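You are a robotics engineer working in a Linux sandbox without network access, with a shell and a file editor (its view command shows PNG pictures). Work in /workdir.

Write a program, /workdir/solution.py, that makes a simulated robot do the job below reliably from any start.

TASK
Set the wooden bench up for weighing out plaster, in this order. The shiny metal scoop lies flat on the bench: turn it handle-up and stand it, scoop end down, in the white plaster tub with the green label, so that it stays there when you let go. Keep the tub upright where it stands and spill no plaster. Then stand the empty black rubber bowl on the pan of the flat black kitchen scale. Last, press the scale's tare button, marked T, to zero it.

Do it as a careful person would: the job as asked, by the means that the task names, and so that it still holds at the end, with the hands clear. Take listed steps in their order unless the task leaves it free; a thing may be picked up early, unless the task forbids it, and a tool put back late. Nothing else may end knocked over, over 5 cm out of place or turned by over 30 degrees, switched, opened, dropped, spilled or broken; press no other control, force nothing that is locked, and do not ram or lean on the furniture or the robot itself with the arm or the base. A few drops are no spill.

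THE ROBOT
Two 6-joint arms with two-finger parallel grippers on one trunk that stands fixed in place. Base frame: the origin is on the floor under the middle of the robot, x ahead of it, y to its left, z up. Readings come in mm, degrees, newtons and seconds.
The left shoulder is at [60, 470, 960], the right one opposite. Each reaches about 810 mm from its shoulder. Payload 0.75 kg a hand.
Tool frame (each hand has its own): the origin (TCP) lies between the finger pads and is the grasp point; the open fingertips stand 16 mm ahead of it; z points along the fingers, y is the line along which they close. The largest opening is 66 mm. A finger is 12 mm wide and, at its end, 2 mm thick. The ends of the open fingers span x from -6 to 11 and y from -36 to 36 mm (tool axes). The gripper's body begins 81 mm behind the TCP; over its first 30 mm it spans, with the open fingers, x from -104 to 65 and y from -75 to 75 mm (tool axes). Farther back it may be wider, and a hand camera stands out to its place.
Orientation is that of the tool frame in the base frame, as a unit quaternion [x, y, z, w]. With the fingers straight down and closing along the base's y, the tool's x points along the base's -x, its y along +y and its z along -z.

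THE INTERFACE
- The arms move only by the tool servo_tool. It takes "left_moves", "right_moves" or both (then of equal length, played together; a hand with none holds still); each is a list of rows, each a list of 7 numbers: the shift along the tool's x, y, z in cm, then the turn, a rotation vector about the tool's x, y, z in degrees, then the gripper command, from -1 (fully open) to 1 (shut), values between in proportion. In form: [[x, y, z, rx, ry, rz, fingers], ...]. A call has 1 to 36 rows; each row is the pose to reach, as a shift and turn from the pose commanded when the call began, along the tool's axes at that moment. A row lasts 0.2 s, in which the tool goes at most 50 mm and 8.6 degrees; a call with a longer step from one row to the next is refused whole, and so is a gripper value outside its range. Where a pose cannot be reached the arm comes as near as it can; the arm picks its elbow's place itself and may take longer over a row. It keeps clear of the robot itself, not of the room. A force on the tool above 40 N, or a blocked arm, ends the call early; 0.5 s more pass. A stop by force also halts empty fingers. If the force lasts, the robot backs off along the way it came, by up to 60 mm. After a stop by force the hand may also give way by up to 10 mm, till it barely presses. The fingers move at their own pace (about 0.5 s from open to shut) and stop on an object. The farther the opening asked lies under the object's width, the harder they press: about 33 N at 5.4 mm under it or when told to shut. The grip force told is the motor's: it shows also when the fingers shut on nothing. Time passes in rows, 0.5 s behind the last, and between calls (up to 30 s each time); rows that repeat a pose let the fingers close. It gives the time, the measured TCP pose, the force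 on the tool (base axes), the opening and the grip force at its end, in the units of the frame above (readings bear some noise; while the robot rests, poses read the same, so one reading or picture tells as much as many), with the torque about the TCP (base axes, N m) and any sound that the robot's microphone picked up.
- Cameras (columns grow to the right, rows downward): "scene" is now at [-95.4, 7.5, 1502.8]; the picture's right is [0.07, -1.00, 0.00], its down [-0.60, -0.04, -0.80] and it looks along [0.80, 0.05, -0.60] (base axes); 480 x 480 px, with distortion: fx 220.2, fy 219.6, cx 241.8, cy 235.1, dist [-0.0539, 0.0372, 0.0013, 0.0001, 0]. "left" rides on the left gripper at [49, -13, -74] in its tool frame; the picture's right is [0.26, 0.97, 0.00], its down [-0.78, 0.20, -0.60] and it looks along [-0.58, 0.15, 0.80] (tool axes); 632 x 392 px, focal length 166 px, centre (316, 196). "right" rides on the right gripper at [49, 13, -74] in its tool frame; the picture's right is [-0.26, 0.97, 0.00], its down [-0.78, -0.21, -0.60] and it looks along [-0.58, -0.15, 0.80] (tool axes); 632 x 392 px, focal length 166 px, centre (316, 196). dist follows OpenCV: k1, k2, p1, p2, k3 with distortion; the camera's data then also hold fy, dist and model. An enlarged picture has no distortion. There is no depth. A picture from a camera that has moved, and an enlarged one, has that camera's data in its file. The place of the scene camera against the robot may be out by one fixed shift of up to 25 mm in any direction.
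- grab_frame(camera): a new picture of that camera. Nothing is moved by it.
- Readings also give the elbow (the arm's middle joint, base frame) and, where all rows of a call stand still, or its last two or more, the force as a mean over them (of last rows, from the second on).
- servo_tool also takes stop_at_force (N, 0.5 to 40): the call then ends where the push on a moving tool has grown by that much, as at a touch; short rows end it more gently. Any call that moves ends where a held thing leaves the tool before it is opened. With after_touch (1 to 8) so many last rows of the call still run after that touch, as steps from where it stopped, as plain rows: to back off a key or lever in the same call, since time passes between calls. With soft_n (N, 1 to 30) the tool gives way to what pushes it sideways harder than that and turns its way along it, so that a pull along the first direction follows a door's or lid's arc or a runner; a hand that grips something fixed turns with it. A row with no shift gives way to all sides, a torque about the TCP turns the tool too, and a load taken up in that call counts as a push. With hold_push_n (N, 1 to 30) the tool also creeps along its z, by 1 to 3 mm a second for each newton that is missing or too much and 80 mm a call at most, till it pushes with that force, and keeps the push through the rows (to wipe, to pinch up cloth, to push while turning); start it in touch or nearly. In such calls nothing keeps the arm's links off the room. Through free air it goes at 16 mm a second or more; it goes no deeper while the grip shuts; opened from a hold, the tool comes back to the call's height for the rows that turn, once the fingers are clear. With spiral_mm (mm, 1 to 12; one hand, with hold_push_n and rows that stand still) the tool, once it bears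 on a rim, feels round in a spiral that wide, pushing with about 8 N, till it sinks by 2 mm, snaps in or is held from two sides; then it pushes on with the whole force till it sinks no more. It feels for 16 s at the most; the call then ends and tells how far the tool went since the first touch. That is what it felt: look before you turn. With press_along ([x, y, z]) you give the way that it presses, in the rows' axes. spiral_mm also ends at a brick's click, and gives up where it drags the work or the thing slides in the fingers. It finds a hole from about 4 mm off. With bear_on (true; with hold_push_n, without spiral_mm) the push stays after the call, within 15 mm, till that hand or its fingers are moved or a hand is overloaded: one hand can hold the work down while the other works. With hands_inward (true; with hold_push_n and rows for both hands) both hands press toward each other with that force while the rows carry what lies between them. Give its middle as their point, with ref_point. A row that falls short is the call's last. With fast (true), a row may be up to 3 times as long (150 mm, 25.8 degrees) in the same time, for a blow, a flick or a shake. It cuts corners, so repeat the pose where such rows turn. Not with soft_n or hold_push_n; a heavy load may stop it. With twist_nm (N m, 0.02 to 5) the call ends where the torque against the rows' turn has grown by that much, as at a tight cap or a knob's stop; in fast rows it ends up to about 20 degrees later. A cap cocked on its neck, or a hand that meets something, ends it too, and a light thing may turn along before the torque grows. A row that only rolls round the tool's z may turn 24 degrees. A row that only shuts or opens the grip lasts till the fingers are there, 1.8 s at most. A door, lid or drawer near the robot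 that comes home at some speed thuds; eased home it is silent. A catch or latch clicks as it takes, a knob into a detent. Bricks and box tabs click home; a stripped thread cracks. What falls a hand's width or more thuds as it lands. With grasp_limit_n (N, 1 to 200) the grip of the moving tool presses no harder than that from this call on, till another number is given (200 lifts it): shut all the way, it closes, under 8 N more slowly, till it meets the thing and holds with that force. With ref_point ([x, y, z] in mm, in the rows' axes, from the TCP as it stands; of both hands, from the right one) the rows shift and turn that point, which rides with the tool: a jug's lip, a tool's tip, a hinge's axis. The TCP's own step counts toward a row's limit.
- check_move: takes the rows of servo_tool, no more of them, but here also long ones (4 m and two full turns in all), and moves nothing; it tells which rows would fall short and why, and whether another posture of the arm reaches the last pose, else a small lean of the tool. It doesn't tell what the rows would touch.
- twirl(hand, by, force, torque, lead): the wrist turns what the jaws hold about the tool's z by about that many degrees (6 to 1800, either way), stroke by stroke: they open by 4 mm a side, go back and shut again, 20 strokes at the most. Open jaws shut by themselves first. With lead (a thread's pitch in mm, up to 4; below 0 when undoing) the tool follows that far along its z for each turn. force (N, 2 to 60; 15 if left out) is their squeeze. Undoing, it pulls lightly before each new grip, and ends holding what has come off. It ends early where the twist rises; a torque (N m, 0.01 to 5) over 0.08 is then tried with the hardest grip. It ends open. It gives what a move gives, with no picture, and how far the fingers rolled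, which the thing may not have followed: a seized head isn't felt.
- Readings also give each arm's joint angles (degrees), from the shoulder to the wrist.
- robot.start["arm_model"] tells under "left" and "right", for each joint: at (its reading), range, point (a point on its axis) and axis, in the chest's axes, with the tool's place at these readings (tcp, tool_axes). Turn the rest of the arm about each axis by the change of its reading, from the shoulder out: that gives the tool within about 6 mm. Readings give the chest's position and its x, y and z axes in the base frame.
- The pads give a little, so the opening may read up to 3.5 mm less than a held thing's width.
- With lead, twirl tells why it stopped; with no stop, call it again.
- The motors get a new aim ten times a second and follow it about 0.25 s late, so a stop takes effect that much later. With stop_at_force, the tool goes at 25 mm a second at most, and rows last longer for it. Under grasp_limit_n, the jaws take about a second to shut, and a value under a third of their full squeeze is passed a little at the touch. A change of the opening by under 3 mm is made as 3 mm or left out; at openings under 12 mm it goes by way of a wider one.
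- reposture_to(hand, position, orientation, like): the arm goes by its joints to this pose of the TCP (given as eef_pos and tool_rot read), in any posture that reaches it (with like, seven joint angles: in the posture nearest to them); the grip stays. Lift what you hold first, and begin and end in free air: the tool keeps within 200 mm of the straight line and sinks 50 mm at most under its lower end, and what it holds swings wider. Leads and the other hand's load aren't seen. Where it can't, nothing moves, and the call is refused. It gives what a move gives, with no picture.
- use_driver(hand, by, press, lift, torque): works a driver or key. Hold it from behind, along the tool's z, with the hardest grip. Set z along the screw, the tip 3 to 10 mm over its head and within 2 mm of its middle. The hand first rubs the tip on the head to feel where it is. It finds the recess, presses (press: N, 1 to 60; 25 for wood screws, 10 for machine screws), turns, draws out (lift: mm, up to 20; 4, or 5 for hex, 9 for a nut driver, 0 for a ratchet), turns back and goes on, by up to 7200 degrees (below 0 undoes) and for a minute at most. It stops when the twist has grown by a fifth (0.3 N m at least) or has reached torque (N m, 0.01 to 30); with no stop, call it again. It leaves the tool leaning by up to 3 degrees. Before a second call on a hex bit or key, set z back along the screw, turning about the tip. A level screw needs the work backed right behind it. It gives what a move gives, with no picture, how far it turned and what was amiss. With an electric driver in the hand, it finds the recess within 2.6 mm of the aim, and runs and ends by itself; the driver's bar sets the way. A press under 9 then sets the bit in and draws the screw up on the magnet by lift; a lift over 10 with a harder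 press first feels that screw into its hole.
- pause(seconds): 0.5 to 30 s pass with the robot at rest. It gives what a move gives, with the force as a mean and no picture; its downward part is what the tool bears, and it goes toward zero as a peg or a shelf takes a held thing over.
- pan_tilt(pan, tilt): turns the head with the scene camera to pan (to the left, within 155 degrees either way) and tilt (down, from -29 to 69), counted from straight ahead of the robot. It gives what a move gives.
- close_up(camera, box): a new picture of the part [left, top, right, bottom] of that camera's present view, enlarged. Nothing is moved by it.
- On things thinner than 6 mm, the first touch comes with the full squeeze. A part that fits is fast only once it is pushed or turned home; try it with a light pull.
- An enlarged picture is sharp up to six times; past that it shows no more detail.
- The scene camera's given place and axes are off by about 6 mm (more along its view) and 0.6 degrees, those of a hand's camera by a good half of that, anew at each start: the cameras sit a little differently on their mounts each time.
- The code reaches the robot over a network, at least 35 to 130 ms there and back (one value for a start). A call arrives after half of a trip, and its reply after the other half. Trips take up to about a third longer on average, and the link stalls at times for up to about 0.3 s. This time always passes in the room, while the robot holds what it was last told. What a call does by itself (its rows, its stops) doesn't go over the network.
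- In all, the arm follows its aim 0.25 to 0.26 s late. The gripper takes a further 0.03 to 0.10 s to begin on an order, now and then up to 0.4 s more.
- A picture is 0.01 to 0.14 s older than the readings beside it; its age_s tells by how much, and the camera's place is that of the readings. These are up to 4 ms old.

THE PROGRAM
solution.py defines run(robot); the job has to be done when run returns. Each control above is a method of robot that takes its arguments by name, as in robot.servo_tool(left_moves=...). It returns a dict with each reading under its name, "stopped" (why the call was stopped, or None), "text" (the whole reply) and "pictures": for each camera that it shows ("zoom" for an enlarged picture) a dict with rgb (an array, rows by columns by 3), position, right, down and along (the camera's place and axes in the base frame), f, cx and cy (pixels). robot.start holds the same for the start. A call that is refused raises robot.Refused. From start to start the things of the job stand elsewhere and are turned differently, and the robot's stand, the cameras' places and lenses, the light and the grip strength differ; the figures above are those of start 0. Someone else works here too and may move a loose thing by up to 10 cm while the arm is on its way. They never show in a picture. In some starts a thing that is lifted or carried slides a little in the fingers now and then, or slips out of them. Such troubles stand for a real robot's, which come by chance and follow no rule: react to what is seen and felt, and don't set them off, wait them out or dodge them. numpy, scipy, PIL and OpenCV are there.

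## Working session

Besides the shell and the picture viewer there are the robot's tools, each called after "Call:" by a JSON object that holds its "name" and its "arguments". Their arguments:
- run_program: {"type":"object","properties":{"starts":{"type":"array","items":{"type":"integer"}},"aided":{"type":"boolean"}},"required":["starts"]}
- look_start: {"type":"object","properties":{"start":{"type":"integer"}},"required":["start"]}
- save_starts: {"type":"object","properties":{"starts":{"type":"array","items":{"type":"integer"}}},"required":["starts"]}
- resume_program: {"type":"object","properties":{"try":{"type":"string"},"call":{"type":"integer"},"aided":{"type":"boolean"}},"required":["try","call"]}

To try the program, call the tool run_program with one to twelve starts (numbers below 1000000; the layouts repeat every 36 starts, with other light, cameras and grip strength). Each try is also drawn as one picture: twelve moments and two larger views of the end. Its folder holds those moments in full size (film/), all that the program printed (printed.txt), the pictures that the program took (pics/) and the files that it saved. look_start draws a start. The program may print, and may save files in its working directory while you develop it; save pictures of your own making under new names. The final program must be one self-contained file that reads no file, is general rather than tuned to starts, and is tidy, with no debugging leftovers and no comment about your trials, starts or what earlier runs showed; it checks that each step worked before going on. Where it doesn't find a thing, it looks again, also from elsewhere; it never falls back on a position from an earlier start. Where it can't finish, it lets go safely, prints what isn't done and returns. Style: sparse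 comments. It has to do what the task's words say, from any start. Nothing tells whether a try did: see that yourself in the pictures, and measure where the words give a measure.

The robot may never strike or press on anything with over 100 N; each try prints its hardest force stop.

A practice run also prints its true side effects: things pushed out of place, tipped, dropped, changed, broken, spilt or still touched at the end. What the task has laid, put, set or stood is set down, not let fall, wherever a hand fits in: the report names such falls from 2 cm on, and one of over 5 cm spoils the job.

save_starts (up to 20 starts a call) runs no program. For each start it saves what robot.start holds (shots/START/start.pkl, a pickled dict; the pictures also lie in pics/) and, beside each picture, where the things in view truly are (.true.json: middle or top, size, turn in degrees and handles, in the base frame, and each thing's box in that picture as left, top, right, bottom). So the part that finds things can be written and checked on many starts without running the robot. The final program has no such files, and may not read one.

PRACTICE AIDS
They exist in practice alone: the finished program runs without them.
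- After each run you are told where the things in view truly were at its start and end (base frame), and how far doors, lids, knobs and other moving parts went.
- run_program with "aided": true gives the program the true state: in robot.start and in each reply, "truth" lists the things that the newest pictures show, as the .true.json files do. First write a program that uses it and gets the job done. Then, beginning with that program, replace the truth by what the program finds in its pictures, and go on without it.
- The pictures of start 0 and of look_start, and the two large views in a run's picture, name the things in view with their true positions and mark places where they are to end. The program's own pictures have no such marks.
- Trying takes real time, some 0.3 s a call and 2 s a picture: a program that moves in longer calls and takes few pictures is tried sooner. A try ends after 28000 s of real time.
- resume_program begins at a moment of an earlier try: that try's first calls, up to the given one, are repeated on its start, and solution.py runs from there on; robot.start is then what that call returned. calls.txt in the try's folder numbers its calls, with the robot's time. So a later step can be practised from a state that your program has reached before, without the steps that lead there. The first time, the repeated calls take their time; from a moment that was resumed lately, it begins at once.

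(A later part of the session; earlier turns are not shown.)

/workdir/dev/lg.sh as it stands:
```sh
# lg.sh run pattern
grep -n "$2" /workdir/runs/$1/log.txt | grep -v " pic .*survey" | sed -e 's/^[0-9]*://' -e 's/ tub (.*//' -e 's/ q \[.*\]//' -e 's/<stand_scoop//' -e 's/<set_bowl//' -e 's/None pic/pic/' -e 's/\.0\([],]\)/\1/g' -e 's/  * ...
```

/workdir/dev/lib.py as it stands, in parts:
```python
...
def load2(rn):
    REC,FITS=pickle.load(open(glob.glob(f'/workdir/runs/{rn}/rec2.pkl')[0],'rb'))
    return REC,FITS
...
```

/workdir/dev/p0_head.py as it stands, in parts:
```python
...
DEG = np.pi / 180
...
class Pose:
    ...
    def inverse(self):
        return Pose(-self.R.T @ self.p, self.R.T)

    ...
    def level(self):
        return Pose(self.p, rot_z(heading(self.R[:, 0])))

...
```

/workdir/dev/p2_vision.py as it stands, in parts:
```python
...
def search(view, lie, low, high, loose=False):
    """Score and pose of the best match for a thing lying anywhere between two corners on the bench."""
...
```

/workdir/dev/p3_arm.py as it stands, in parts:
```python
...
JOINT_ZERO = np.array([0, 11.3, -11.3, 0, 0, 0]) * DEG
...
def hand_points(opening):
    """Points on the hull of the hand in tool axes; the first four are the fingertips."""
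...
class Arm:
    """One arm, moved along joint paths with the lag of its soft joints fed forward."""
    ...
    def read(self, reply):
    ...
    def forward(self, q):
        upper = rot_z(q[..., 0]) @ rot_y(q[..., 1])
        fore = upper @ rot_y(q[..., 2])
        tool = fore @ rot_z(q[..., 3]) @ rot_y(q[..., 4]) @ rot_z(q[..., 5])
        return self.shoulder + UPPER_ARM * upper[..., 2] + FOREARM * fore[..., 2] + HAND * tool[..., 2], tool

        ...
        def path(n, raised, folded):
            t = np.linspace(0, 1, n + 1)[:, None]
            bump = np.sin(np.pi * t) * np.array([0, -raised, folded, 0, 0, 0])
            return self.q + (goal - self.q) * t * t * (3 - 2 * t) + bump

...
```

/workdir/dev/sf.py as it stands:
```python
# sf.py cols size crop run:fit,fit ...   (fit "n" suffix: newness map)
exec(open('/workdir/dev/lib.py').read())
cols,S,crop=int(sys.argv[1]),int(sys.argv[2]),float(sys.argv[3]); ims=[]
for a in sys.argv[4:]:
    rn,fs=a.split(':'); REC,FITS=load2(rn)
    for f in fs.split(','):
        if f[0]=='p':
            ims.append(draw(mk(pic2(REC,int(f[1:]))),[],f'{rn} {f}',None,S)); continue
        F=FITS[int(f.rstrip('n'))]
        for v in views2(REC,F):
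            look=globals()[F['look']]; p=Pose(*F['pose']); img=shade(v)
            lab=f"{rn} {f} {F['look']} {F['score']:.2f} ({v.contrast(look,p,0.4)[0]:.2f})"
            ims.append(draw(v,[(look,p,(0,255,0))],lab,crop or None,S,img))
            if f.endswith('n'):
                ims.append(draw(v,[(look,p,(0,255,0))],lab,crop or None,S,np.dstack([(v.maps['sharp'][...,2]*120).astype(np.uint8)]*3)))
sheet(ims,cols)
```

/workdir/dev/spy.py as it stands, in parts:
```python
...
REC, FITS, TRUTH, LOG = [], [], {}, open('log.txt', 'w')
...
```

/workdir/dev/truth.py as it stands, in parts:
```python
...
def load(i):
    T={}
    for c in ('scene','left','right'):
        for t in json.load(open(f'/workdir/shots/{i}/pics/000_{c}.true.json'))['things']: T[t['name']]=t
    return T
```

View /workdir/m.png

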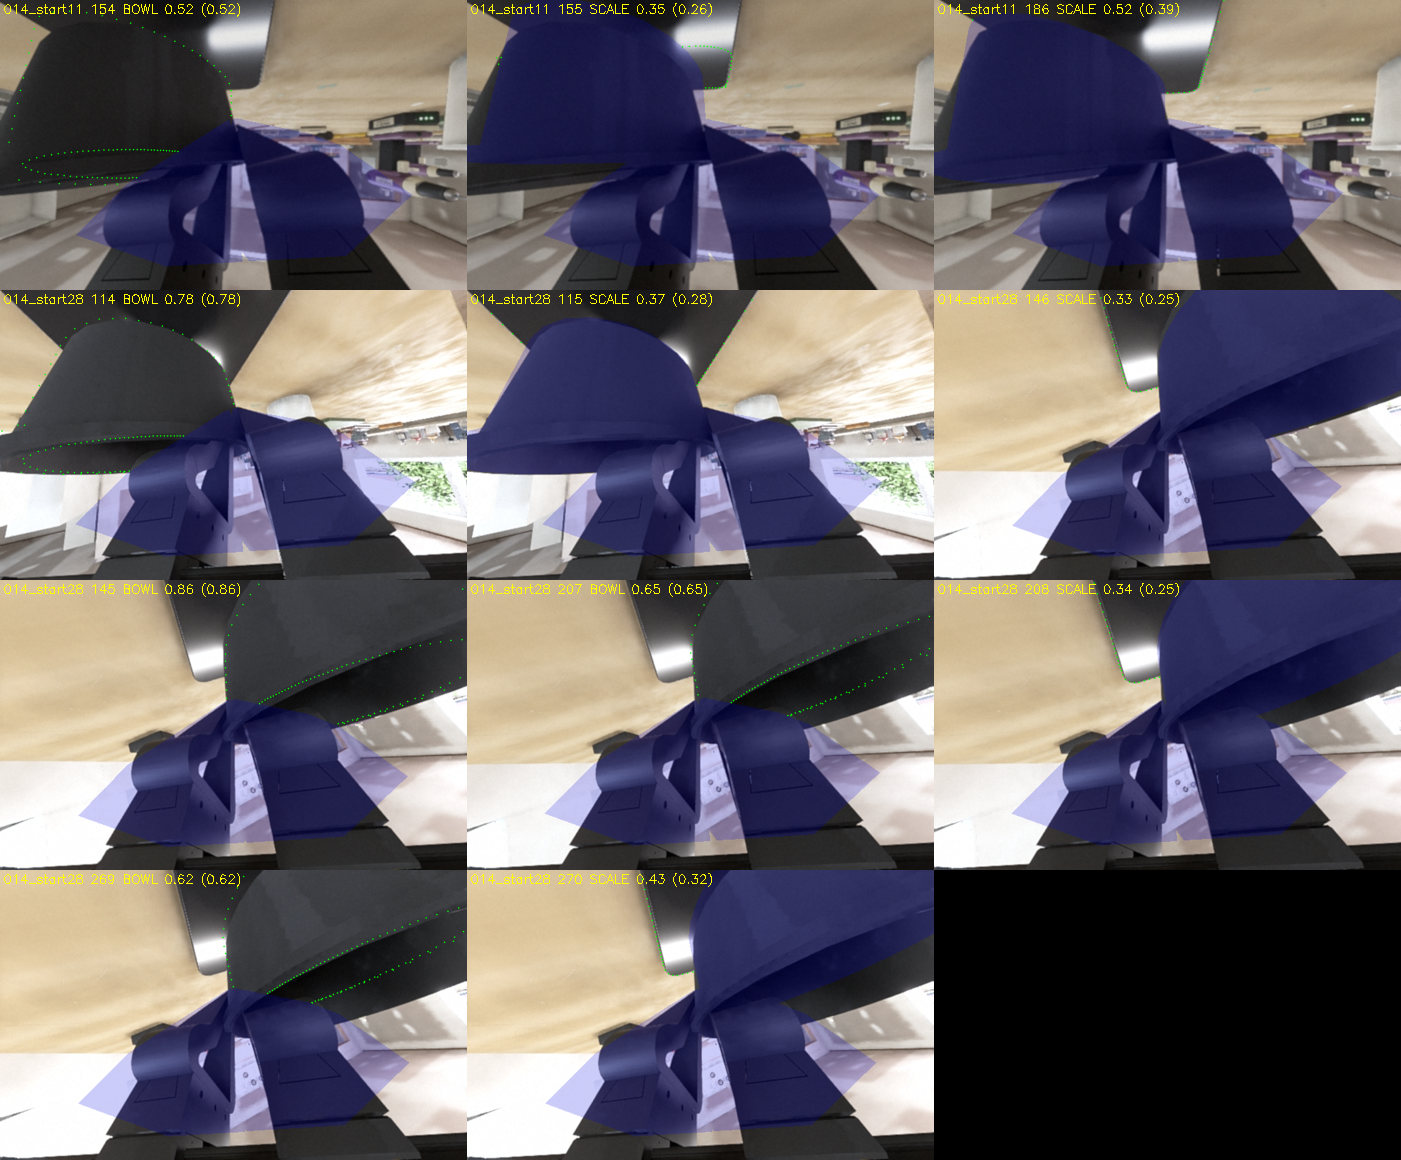

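```bash
cd /workdir/dev && export OMP_NUM_THREADS=1 OPENBLAS_NUM_THREADS=1 && sh lg.sh 014_start11 "take:scoop\|take_scoop\|SCOOP\|let_go" | grep -v "UPTURNED" | sed -e 's/<take_scoop//' -e 's/<take:scoop//' | head -64; echo; sh lg.sh 014_start28 "take:scoop\|take_scoop\|SCOOP\|let_go" | sed -e 's/<take_scoop//' -e 's/<take:scoop//'| head -32
```

```text
 fit 23 search_scene:scoop<survey:scoop<steps_done SCOOP 0.64 [622.4 302.8 905. ] d [2.3 3.9 0. ] [ 7. -0. -0.5]
19 34.0 travel left [554.4 281.1 993.1] w 66.1 F [-15.6, 4.8, -1.7] 
21 pic 11 close_look:scoop scoop ([586, 259, 901], 52, 0, [[625, 311, 905]])
 fit 28 close_look:scoop SCOOP 0.7 [624. 299.3 915.9] d [ 8. -20. 10.9] [ 9. -0.1 -3.6]
22 37.3 reach left [608.8 300.5 963.7] w 44.1 F [-31.7, 4.8, -7.4] 
24 pic 12 close_look:scoop scoop ([685, 268, 901], 36, 0, [[738, 308, 905]])
 fit 29 close_look:scoop SCOOP 0.46 [711.2 275.2 905.8] d [ 87.2 -24.1 0.8] [ 2.3 0.4 -15.4]
 fit 57 search_scene:scoop<survey:scoop<steps_done SCOOP 0.64 [729. 297.7 905. ] d [0.4 0.5 0. ] [-2. -0. 0.3]
33 69.7 travel left [604.9 283.5 984.6] w 66.1 F [-17.5, 5.5, -2] 
35 pic 18 close_look:scoop scoop ([686, 268, 901], 36, 0, [[738, 308, 905]])
 fit 59 close_look:scoop SCOOP 0.7 [728.2 293.5 910.7] d [ 5.6 -20.7 5.7] [10.5 -0.7 -6.1]
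36 73.1 reach left [686.9 300.3 956.1] w 38.0 F [-27.8, 4.4, -5.6] 
38 pic 19 close_look:scoop scoop ([686, 268, 901], 36, 0, [[738, 308, 905]])
 fit 60 close_look:scoop SCOOP 0.68 [731. 300.3 906.8] d [2.8 6.8 1.8] [ 9.5 -1.2 0.9]
39 75.6 reach left [689.1 306.5 953.2] w 38.0 F [6.6, -0.8, 6.6] 
41 pic 20 close_look:scoop scoop ([686, 268, 901], 36, 0, [[738, 308, 905]])
 fit 61 close_look:scoop SCOOP 0.68 [730.8 300.4 906.7] d [-0.2 0.1 1.7] [ 9.6 -1.5 0.1]
42 78.6 reach left [713.2 293.7 915.6] w 38.0 F [-27.7, 7.9, 1.2] 
43 79.6 reach left [714.6 292.6 915.6] w 38.0 F [-9.7, 3.7, 3.5] 
44 80.6 reach left [714.8 292.6 915.2] w 38.0 F [17.9, -2.1, 10.7] 
45 82.0 fingers left [712.3 290.9 909.4] w 0.0 F [4.7, -0.4, 5.2] 
46 83.3 fingers<let_go left [711.7 290.1 907.7] w 44.9 F [-18.1, 4.7, 0.9] 
47 85.5 withdraw<let_go left [673.9 312.6 977.2] w 45.2 F [27, -5.3, 1.2] 
 fit 85 search_scene:scoop<survey:scoop<steps_done SCOOP 0.44 [746.7 226.7 905. ] d [-2.1 -3. 0. ] [13.7 0. -1.6]
55 107.9 travel left [616.2 289.9 979.1] w 66.1 F [-12.8, 3.7, 1.1] 
57 pic 26 close_look:scoop scoop ([691, 227, 901], 0, 0, [[757, 229, 905]])
 fit 87 close_look:scoop SCOOP 0.6 [739.1 223.4 906.8] d [-9.1 -6.5 1.8] [12.7 -0.8 -5.8]
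58 111.5 reach left [714.9 256.7 939.6] w 36.0 F [-27.5, 3.7, -0.9] 
59 112.5 reach left [715. 256.4 940.8] w 36.0 F [-28.6, 4.9, -1.3] 
61 pic 27 close_look:scoop scoop ([692, 224, 900], -1, 4, [[758, 223, 904]])
 fit 88 close_look:scoop SCOOP 0.52 [744. 221.6 904.1] d [ 4.9 -1.8 -0.9] [16.5 -1.5 -1.1]
62 116.1 reach left [747. 226.9 907.5] w 36.0 F [-25.7, 5.8, 1.9] 
63 117.5 fingers left [747. 225.6 907.7] w 17.7 F [-19.5, 2.7, 0.8] 
64 119.3 take:scoop<lay_scoop_anew left [718.2 257.1 943.9] w 17.1 F [35.4, -6.3, -1.8] 
66 pic 28 take_scoop<lay_scoop_anew scoop ([668, 237, 923], 15, 19, [[729, 253, 941]])
 fit 93 take_scoop<lay_scoop_anew SCOOP 0.31 [710.9 249.6 937.5] d [-4. -3.1 -0.7] [ 1.3 -3.5 0.8]
 fit 117 search_scene:scoop<survey:scoop<steps_done SCOOP 0.63 [573. 322.1 905. ] d [-1.1 3.1 0. ] [-14.8 -0. 1.6]
91 171.5 travel left [561. 249.2 986.3] w 66.1 F [-25.2, 9.4, -6] 
93 pic 38 close_look:scoop scoop ([570, 268, 901], 86, 21, [[572, 334, 905]])
 fit 121 close_look:scoop SCOOP 0.67 [581.6 322.6 909.4] d [11.7 3.3 4.4] [-9.6 2.9 -0.3]
94 175.0 reach left [580.7 311.9 955.5] w 49.9 F [-1.3, -0.3, 5] 
96 pic 39 close_look:scoop scoop ([570, 268, 901], 86, 21, [[572, 334, 905]])
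 fit 122 close_look:scoop SCOOP 0.65 [575. 326.3 906. ] d [-6.6 3.7 1. ] [-1.4 0.4 0.7]
97 177.5 reach left [574.8 314.9 952.1] w 49.9 F [28.9, -6.5, 3.9] 
99 pic 40 close_look:scoop scoop ([570, 268, 901], 86, 21, [[572, 334, 905]])
 fit 123 close_look:scoop SCOOP 0.65 [575.2 326. 906.4] d [ 0.2 -0.3 1.4] [-0.2 0.6 -0.2]
100 180.8 reach left [572. 302.4 902.8] w 49.9 F [4.8, -0.3, 5.9] 
101 182.1 fingers left [571.5 301.4 902.2] w 16.5 F [-1.2, 0.4, 5.6] 
102 183.9 take:scoop left [570.5 306.6 951.1] w 16.2 F [-1.7, 0.1, -9.7] 
104 pic 41 take_scoop scoop ([570, 272, 952], 86, 22, [[572, 337, 956]])
 fit 124 take_scoop SCOOP 0.49 [575.2 329.5 957.7] d [ 1.2 -1.1 -0.6] [-0.2 0.2 1.6]
 fit 127 held_scoop<line_up SCOOP_ALOFT 0.58 [ 660.7 39.3 1175.9] d [ -2.4 -23.5 2. ] [-4.8 -0.8 -4.8]
 fit 130 held_scoop<line_up SCOOP_ALOFT 0.53 [ 658. 62.3 1170.1] d [-4.1 -2.6 0.3] [-1. -0.5 -1.8]
 fit 131 held_scoop<line_up SCOOP_ALOFT 0.53 [ 657.6 61.3 1169.6] d [ 3.6 -5.5 1.5] [-2.5 19.2 -0.6]
 fit 132 held_scoop<line_up SCOOP_ALOFT 0.52 [ 658.4 63.5 1170.2] d [-11.8 0.8 1.7] [ 0. -20.4 -3.3]
 fit 133 held_scoop<line_up SCOOP_ALOFT 0.33 [ 643.4 61.3 1155.5] d [-3.5 -7. -8.1] [ -1.1 -6.9 -13.3]
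 fit 136 scoop_stands SCOOP_ALOFT 0.64 [ 635.6 103.2 1034.6] d [-26.9 40.6 -17.6] [ -4.3 -20. 11.6]
155 283.8 travel<put_down<let_go right [659.3 -76. 960.4] w 4.9 F [-28.5, -14.1, -0.6] 
156 284.8 reach<put_down<let_go right [659.7 -77.1 947.3] w 4.9 F [-0.5, -0.9, 4.2] 
157 285.8 feel<put_down<let_go right [660.2 -77.2 942.1] w 4.9 F [6.4, 2.7, 6] 
158 286.9 feel<put_down<let_go right [659.8 -77.4 936.2] w 4.9 F [7.1, 3.1, 5.7] 
159 288.1 feel<put_down<let_go right [660. -77. 931.8] w 4.9 F [5.4, 2.8, 5.3] 
160 289.3 feel<put_down<let_go right [660.8 -76.6 926.2] w 4.9 F [6, 2.4, 6.6] 
161 290.5 feel<put_down<let_go right [661.6 -76. 926.1] w 4.9 F [14.3, 6.9, 10.8] 

 fit 23 search_scene:scoop<survey:scoop<steps_done SCOOP 0.7 [637.6 369.3 905. ] d [-0.9 -0.9 0. ] [ 4. -0. -0.]
 fit 24 search_scene:scoop<survey:scoop<steps_done SCOOP_UPTURNED 0.51 [644.2 372.7 894. ] d [5.7 2.4 0. ] [ 2.5 0. -0.3]
19 33.2 travel left [550.9 342.4 990.2] w 66.1 F [-12.7, 2.2, -1] 
21 pic 11 close_look:scoop scoop ([596, 329, 901], 28, 0, [[653, 361, 905]])
 fit 28 close_look:scoop SCOOP 0.68 [648.3 352.5 914.7] d [12.8 7.9 9.7] [ 8.2 0.3 -3.8]
22 36.8 reach left [628.3 365.4 963.3] w 40.0 F [-30.6, -0.1, -6.1] 
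24 pic 12 close_look:scoop scoop ([596, 329, 901], 28, 0, [[653, 361, 905]])
 fit 29 close_look:scoop SCOOP 0.63 [653.9 355.9 908.6] d [5.6 3.4 3.6] [ 2.2 -0.2 -0.1]
25 40.2 reach left [634.3 349.6 914.2] w 40.0 F [2.6, 0, 5.2] 
26 41.6 fingers left [633.9 349.2 911.9] w 15.7 F [-10, 1.7, 2.9] 
27 43.4 take:scoop left [635.3 356.5 946.5] w 0.0 F [13.8, 0.1, 4.9] 
28 45.0 fingers<let_go left [635.4 356.3 946. ] w 44.8 F [-3.1, -0.2, -0.1] 
29 47.3 withdraw<let_go left [ 616.4 372.8 1033.5] w 44.8 F [27.7, -0.7, 4.2] 
 fit 53 search_scene:scoop<survey:scoop<steps_done SCOOP 0.7 [638.8 369.2 905. ] d [-0.6 -1.2 0. ] [-8.1 0. 0.2]
 fit 54 search_scene:scoop<survey:scoop<steps_done SCOOP_UPTURNED 0.52 [643.4 371.4 894. ] d [3.9 1. 0. ] [-2.3 -0. 0.8]
38 76.7 travel left [ 550.5 313.1 1001. ] w 65.9 F [-13.6, 6, -1.9] 
40 pic 18 close_look:scoop scoop ([596, 329, 901], 25, 21, [[654, 360, 905]])
 fit 55 close_look:scoop SCOOP 0.62 [641.8 351.1 907.6] d [-13.3 -4.7 2.6] [-6.1 0.1 -1.9]
41 80.3 reach left [610.9 337. 965.7] w 47.9 F [-20.9, 5.5, -4.7] 
42 81.3 reach left [611. 337.3 965.5] w 47.9 F [-10.8, 1.8, 0.3] 
43 82.4 reach left [611.1 337.3 965.4] w 47.9 F [-9.9, 1.7, 0.5] 
45 pic 19 close_look:scoop scoop ([596, 329, 901], 25, 21, [[654, 360, 905]])
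 fit 56 close_look:scoop SCOOP 0.61 [646.3 355.2 906.5] d [4.5 4.2 1.5] [-5.1 0. 0.5]
46 85.6 reach left [630.9 343.8 914.9] w 47.9 F [-20.6, 5.3, -1.2] 
47 86.6 reach left [631.3 344.7 912.9] w 47.9 F [-17.9, 5.3, -1.8] 
48 87.7 reach left [631.4 344.8 912.9] w 47.9 F [-16.3, 3.7, -0.7] 
49 89.1 fingers left [631.6 345.6 913. ] w 15.8 F [-7.7, 1.2, 2.7] 
50 91.0 take:scoop<lay_scoop_anew left [627.4 345.8 968.6] w 15.8 F [1.7, 0.1, -9] 
52 pic 20 take_scoop<lay_scoop_anew scoop ([594, 324, 957], 26, 11, [[652, 354, 963]])
 fit 57 take_scoop<lay_scoop_anew SCOOP 0.64 [644.4 350.5 966.1] d [-0. -2.8 -5.3] [-0.4 -1.7 -0.1]
 fit 81 search_scene:scoop<survey:scoop<steps_done SCOOP 0.67 [570.2 416.7 905. ] d [-2.3 -2.3 0. ] [-12.9 0. 0.8]
 fit 82 search_scene:scoop<survey:scoop<steps_done SCOOP_UPTURNED 0.46 [573.5 399.8 894. ] d [ 1.1 -19.1 0. ] [-5.5 0. -4. ]
```

```bash
cd /workdir/dev && export OMP_NUM_THREADS=1 OPENBLAS_NUM_THREADS=1 && cat > t17.py <<'E'
exec(open('/workdir/dev/lib.py').read())
class Rb: pass
r=Rb(); r.start=pickle.load(open(f'../shots/0/start.pkl','rb')); L=Arm(r,'left')
import re
rn=sys.argv[1]; REC,FITS=load2(rn); sc=Pose(*FITS[int(sys.argv[2])]['pose']).level()
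for l in open(f'../runs/{rn}/log.txt'):
    if l.split()[0] in sys.argv[3:]:
        q=np.delete(eval(re.search(r'q (\[.*\])',l)[1]),2)*L.signs*DEG+JOINT_ZERO; w=float(re.search(r' w (\S+)',l)[1])
        p=np.array([float(v) for v in re.search(r'left \[(.*?)\]',l)[1].split()])
        T=sc.inverse()@Pose(p,L.forward(q)[1]); z=T.R[:,2]
        print(l.split()[0],'tcp in scoop',T.p,'pitch',round(np.arcsin(-z[0])/DEG),'lean',round(np.arctan2(z[1],-z[2])/DEG),'scoop origin-neck in tool',T.inverse()([-19,0,0]),'tips z',T(hand_points(w)[:4])[:,2]+25, 'q',q/DEG)
E
python t17.py 014_start11 61 39 42 44 45; python t17.py 014_start11 88 59 62 63;python t17.py 014_start28 29 25 26; python t17.py 014_start28 56 48 49; python sf.py 2 420 0 014_start11:61,87,88,93
```

```text
39 tcp in scoop [-32.7  26.5  46.5] pitch -15 lean -30 scoop origin-neck in tool [ 0.4  0.3 55.3] tips z [70.  48.9 66.2 45.2] q [-11.2  53.9  39.9 -13.3  55.4 -41.4]
42 tcp in scoop [-18.5   3.2   8.9] pitch -16 lean -30 scoop origin-neck in tool [3.  1.7 8.9] tips z [32.6 11.4 28.6  7.5] q [-12.2  62.5  31.3 -12.3  54.5 -42.7]
44 tcp in scoop [-17.7   1.5   8.5] pitch -15 lean -31 scoop origin-neck in tool [3.4 3.1 7.4] tips z [32.3 10.9 28.4  7. ] q [-12.2  62.9  30.8 -12.6  54.4 -42.8]
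45 tcp in scoop [-20.7   1.3   2.7] pitch -15 lean -30 scoop origin-neck in tool [-0.9  0.3  3.3] tips z [16.7 14.7 12.9 10.9] q [-12.4  63.   31.3 -12.6  54.4 -42.7]
59 tcp in scoop [-32.8  31.3  36.7] pitch -36 lean -39 scoop origin-neck in tool [16.8 -0.7 47.3] tips z [67.1 41.4 59.7 34. ] q [-10.1  59.7  39.3 -42.1  45.3   2.8]
62 tcp in scoop [2.4 5.6 3.4] pitch -35 lean -40 scoop origin-neck in tool [21.1 -2.  -7.1] tips z [33.7  8.1 26.3  0.7] q [-12.2  78.1   9.9 -35.3  53.3  -7.4]
63 tcp in scoop [2.5 4.3 3.6] pitch -35 lean -40 scoop origin-neck in tool [20.8 -1.1 -7.6] tips z [28.1 14.2 20.6  6.8] q [-12.2  79.1   7.9 -35.2  54.3  -7.6]
25 tcp in scoop [-20.5   2.4   5.6] pitch 10 lean -25 scoop origin-neck in tool [-2.5  0.2  5.8] tips z [24.7  6.1 27.3  8.7] q [ -3.1  62.6  29.2 -26.7  85.9 -24.1]
26 tcp in scoop [-21.    2.2   3.3] pitch 10 lean -25 scoop origin-neck in tool [-2.6 -0.6  3.5] tips z [17.2  8.9 19.8 11.6] q [ -3.1  62.9  28.8 -26.6  86.2 -24.1]
48 tcp in scoop [-17.9  -3.2   6.4] pitch -16 lean -6 scoop origin-neck in tool [2.8 3.8 5.5] tips z [20.3 15.3 15.6 10.6] q [-14.3  50.   50.1   6.4  63.9 -41. ]
49 tcp in scoop [-17.4  -2.6   6.5] pitch -16 lean -6 scoop origin-neck in tool [3.3 3.2 5.6] tips z [18.9 16.9 14.2 12.2] q [-14.2  50.   50.1   6.3  63.9 -41.1]
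```

View /workdir/m.png

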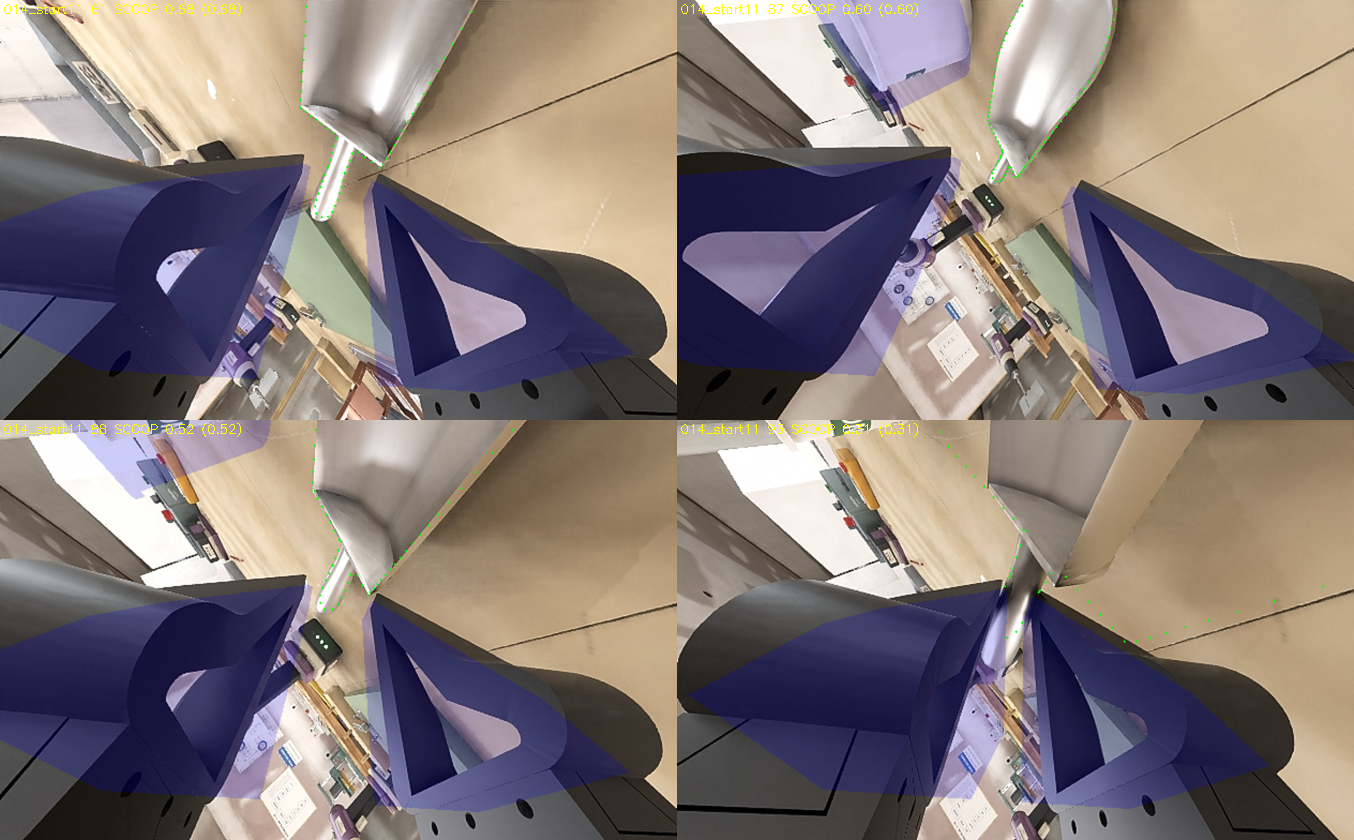

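```bash
cd /workdir/dev && export OMP_NUM_THREADS=1 OPENBLAS_NUM_THREADS=1 && cat > an3.py <<'E'
exec(open('/workdir/dev/lib.py').read())
f=sys.argv[1]; D=np.loadtxt(f'/workdir/runs/{f}/lag.txt'); a,b=map(int,sys.argv[2:4])
for d in D:
    if not a<=d[0]<=b: continue
    q0,tg,cm,q,ri,F=d[4:10],d[10:16],d[16:22],d[22:28],d[28:34],d[34:]
    print(int(d[0]),f'e{q[2]:.0f}',' | '.join(f"{'+' if ri[j] else '-'}w{tg[j]-q0[j]:5.1f} m{q[j]-tg[j]:5.2f} l{q[j]-cm[j]:5.2f}" for j in (0,1,2,4)))
E
python an3.py 014_start28 19 26; python an3.py 014_start28 38 50; python an3.py 014_start11 33 44
cat > an4.py <<'E'
exec(open('/workdir/dev/lib.py').read())
np.set_printoptions(precision=2,suppress=True)
for f in sorted(glob.glob('/workdir/runs/*/lag.txt')):
    if os.path.getsize(f)<3000 or f<'/workdir/runs/013': continue
    D=np.loadtxt(f)
    for side in (0,1):
        o=[]
        for j in (0,1,2,3,4,5):
            for up in (0,1):
                m=(D[:,1]==side)&(D[:,2]==1)&(D[:,3]==1)&(D[:,28+j]==up)&(np.abs(D[:,22+j]-D[:,4+j])>0.7)
                q=D[m,22:28]*DEG; reach=305.9*np.sin(q[:,1])+300*np.sin(q[:,1]+q[:,2]); l=(D[m,22+j]-D[m,16+j])/(reach/500 if j==1 else 1)
                l=l[reach>350]; o.append(f'{np.median(l):5.2f}' + (f'±{l.std():.2f}' if j in(1,2) else ''))
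        print(f.split('/')[-2],side,*o)
E
python an4.py
```

```text
19 e60 -w-46.4 m-0.11 l 0.04 | +w 42.2 m-0.23 l 0.20 | -w-19.8 m-0.09 l 0.71 | -w-27.6 m-0.22 l 0.03
22 e22 +w  3.3 m-0.11 l-0.26 | +w 23.3 m 0.92 l 1.34 | -w-35.8 m-1.81 l-1.04 | +w 14.7 m 0.98 l 0.78
25 e29 -w -1.8 m 0.09 l 0.20 | +w  1.3 m-0.13 l 0.53 | +w  7.2 m-0.10 l-0.15 | -w -8.7 m 0.02 l 0.27
38 e63 -w-64.1 m-0.07 l 0.07 | +w 40.1 m-1.50 l-1.00 | -w-17.5 m 0.63 l 1.40 | -w-35.7 m-0.80 l-0.55
41 e51 +w  5.6 m-0.40 l-0.31 | +w 13.0 m-1.26 l-0.92 | -w-12.5 m 0.23 l 1.20 | +w  0.4 m-0.62 l-0.82
42 e51 +w  0.4 m-0.40 l-0.45 | +w  1.3 m-1.16 l-1.04 | -w -0.2 m 0.23 l 1.28 | +w  0.6 m-0.62 l-0.82
43 e51 +w  0.4 m-0.40 l-0.45 | +w  1.2 m-1.16 l-1.04 | -w -0.2 m 0.23 l 1.28 | +w  0.6 m-0.62 l-0.82
46 e50 +w  1.4 m-0.33 l-0.38 | +w  6.8 m-0.91 l-0.79 | -w -0.7 m 0.09 l 1.15 | -w -4.6 m-0.61 l-0.36
47 e50 +w  0.3 m-0.23 l-0.40 | +w  0.9 m-0.71 l-0.81 | -w -0.1 m 0.09 l 1.18 | +w  0.6 m-0.61 l-0.81
48 e50 +w  0.2 m-0.23 l-0.40 | +w  0.7 m-0.71 l-0.81 | -w -0.1 m-0.01 l 1.08 | +w  0.6 m-0.61 l-0.81
50 e46 +w -0.2 m 0.10 l-0.07 | -w -2.6 m-0.93 l 1.43 | -w -5.0 m 0.65 l 1.74 | +w  7.4 m-0.84 l-1.04
33 e67 -w-59.0 m 0.05 l 0.21 | +w 40.5 m 0.35 l 0.50 | -w-12.1 m-0.37 l 0.70 | -w-60.9 m-0.03 l 0.22
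36 e40 +w  5.4 m 0.00 l-0.16 | +w 18.7 m 0.43 l 0.73 | -w-26.7 m-0.53 l 0.41 | +w 10.0 m 0.22 l 0.02
39 e40 +w  0.5 m 0.14 l-0.02 | +w -0.1 m 0.28 l 0.74 | +w  0.9 m-0.60 l-0.60 | -w -0.8 m 0.47 l 0.72
42 e31 -w -1.1 m 0.05 l 0.23 | +w  8.9 m-0.27 l 0.22 | -w -8.5 m-0.16 l 0.59 | -w -0.8 m-0.13 l 0.12
43 e31 -w -0.1 m 0.05 l 0.25 | +w  0.3 m 0.13 l 0.51 | -w  0.2 m-0.76 l-0.07 | -w  0.1 m-0.03 l 0.22
44 e31 -w -0.1 m 0.05 l 0.25 | +w -0.1 m 0.13 l 0.51 | +w  0.8 m-0.66 l-0.67 | -w  0.0 m-0.23 l 0.02
013_start19 0  0.08 -0.23  2.94±0.21  0.41±0.17  0.81±0.31  0.15±0.37  0.19  0.15  0.08 -0.48  0.19 -0.19
013_start19 1  0.18 -0.18  2.83±0.24  0.30±0.21  1.06±0.38  0.15±0.27  0.00 -0.15  0.16 -0.40  0.12 -0.18
013_start6 0  0.11 -0.09  3.09±0.13  0.45±0.07  0.54±0.10 -0.15±0.18  0.54 -0.19  0.13 -0.04  0.29 -0.02
013_start6 1  0.11 -0.14  2.53±0.28  0.35±0.16  0.72±0.28  0.15±0.20  0.28 -0.40  0.13 -0.25  0.10 -0.10
014_start11 0  0.19 -0.16  2.81±0.15  0.47±0.21  0.71±0.30  0.14±0.40  0.16 -0.23  0.22 -0.38 -0.05 -0.01
014_start11 1  0.16 -0.14  2.80±0.20  0.40±0.14  0.75±0.27 -0.01±0.27  0.26 -0.17  0.37 -0.14  0.04 -0.14
014_start28 0  0.04 -0.27  1.33±0.54 -0.71±0.79  1.20±1.06  0.37±0.59  0.19 -0.97 -0.27 -0.46  0.86  0.29
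014_start28 1  0.18 -0.10  2.13±0.80 -0.29±0.69  0.64±1.34  0.07±0.49  0.04 -0.33 -0.01 -0.22  0.05 -0.06
```

```bash
cd /workdir && sed -n 38,48p runs/014_start11/calls.txt | cut -c1-160; cat > solution.py <<'E'
def run(robot):
    r = robot.grab_frame(camera="left")
    print([t for t in r["truth"] if "scoop" in t["name"]])
    robot.close_up(camera="scene", box=[140, 170, 220, 250])
    for g in (0.1, 0.4, 0.7):
        r = robot.servo_tool(left_moves=[[0, 0, 0, 0, 0, 0, g]] * 3)
        print(r["left_eef_pos"], r["left_width"])
        r = robot.grab_frame(camera="left")
        print([t for t in r["truth"] if "scoop" in t["name"]])
E
```

```text
38 74.4 s grab_frame
39 75.6 s servo_tool
40 76.7 s pause
41 76.8 s grab_frame
42 78.6 s servo_tool
43 79.6 s servo_tool
44 80.6 s servo_tool
45 82.0 s servo_tool
46 83.3 s servo_tool
47 85.5 s servo_tool
48 93.2 s servo_tool
```

Call:
{"name": "resume_program", "arguments": {"try": "014_start11", "call": 44, "aided": true}}

```text
start 11: the program ran to its end; ended at 85 s after 8 calls; force stops 0; side effects: scoop is still touched; picture: runs/015_start11/film.png
truly, at the start (base frame, mm): flour scoop middle [586.0, 259.0, 901.0], turned 52.0 degrees; plaster tub middle [675.0, 65.0, 930.0], turned 103.0 degrees; rubber bowl middle [712.0, -102.0, 910.0], turned 26.0 degrees; kitchen scale pan top [628.0, -280.0, 898.0], turned -90.0 degrees; kitchen scale middle [610.0, -280.0, 889.0], turned -90.0 degrees
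truly, at the end (base frame, mm): flour scoop middle [689.0, 246.0, 901.0], turned 10.0 degrees; plaster tub middle [675.0, 65.0, 930.0], turned 103.0 degrees; rubber bowl middle [712.0, -102.0, 910.0], turned 26.0 degrees; kitchen scale pan top [628.0, -280.0, 898.0], turned -90.0 degrees; cordless driver chuck middle [878.0, 224.0, 1076.0], turned to -0.0 degrees (shut 0.0, open 360.0); battery pack middle [960.0, 230.0, 905.0], turned -86.0 degrees; cordless driver trigger middle [950.0, 229.0, 1028.0], slid to -0.0 (shut 0.0, open 8.0); hinged door middle [934.0, 480.0, 897.0], turned -88.0 degrees; cordless driver middle [975.0, 231.0, 1016.0], turned -86.0 degrees; fourth hinge screw middle [1007.0, 372.0, 907.0], slid to 0.0 (shut 0.0, open 10.0); third hinge screw middle [1005.0, 424.0, 907.0], slid to 0.0 (shut 0.0, open 10.0); cordless driver direction switch middle [995.0, 232.0, 1113.0], turned to 0.0 degrees (shut 0.0, open 90.0); dowelled rail middle [1130.0, 420.0, 897.0], turned -94.0 degrees
truly, parts that move: cordless driver chuck turns from 0 (shut) to 360 (open) degrees: -0 at the start, -0 to -0 on the way, -0 at the end; fourth hinge screw slides from 0 (shut) to 10 (open) mm: 0 at the start, 0 to 0 on the way, 0 at the end; third hinge screw slides from 0 (shut) to 10 (open) mm: 0 at the start, 0 to 0 on the way, 0 at the end; cordless driver trigger slides from 0 (shut) to 8 (open) mm: -0 at the start, -0 to -0 on the way, -0 at the end; cordless driver direction switch turns from 0 (shut) to 90 (open) degrees: 0 at the start, 0 to 0 on the way, 0 at the end
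[{'name': 'flour scoop', 'centre': [691.0, 258.0, 909.0], 'size': [219.0, 75.0, 41.0], 'yaw': 8.0, 'tilt': 57, 'foot_top_z': [855.0, 963.0], 'handles': [[755.0, 271.0, 903.0]]}]
[712.4, 290.9, 909.5] 29.3
[{'name': 'flour scoop', 'centre': [689.0, 247.0, 901.0], 'size': [219.0, 75.0, 41.0], 'yaw': 10.0, 'tilt': 26, 'foot_top_z': [865.0, 937.0], 'handles': [[753.0, 262.0, 904.0]]}]
[712.2, 290.7, 908.5] 20.3
[{'name': 'flour scoop', 'centre': [689.0, 246.0, 901.0], 'size': [219.0, 75.0, 41.0], 'yaw': 10.0, 'tilt': 21, 'foot_top_z': [869.0, 934.0], 'handles': [[753.0, 260.0, 905.0]]}]
[711.6, 290.2, 907.0] 10.1
[{'name': 'flour scoop', 'centre': [689.0, 246.0, 901.0], 'size': [219.0, 75.0, 41.0], 'yaw': 10.0, 'tilt': 21, 'foot_top_z': [869.0, 934.0], 'handles': [[753.0, 260.0, 905.0]]}]
```

```bash
cd /workdir && ls runs/015_start11/pics | head -20; python - <<'E'
import cv2,glob,numpy as np
fs=sorted(glob.glob('/workdir/runs/015_start11/pics/*.png'))
ims=[cv2.imread(f) for f in fs][:4]; ims=[cv2.resize(i,(int(i.shape[1]*392/i.shape[0]),392)) for i in ims]
ims=[cv2.copyMakeBorder(i,0,0,0,632-i.shape[1],0) for i in ims]
cv2.imwrite('/workdir/m.png',np.vstack([np.hstack(ims[:2]),np.hstack(ims[2:4])]))
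E
```

```text
056_left.json
056_left.png
057_zoom.json
057_zoom.png
059_left.json
059_left.png
061_left.json
061_left.png
063_left.json
063_left.png
```

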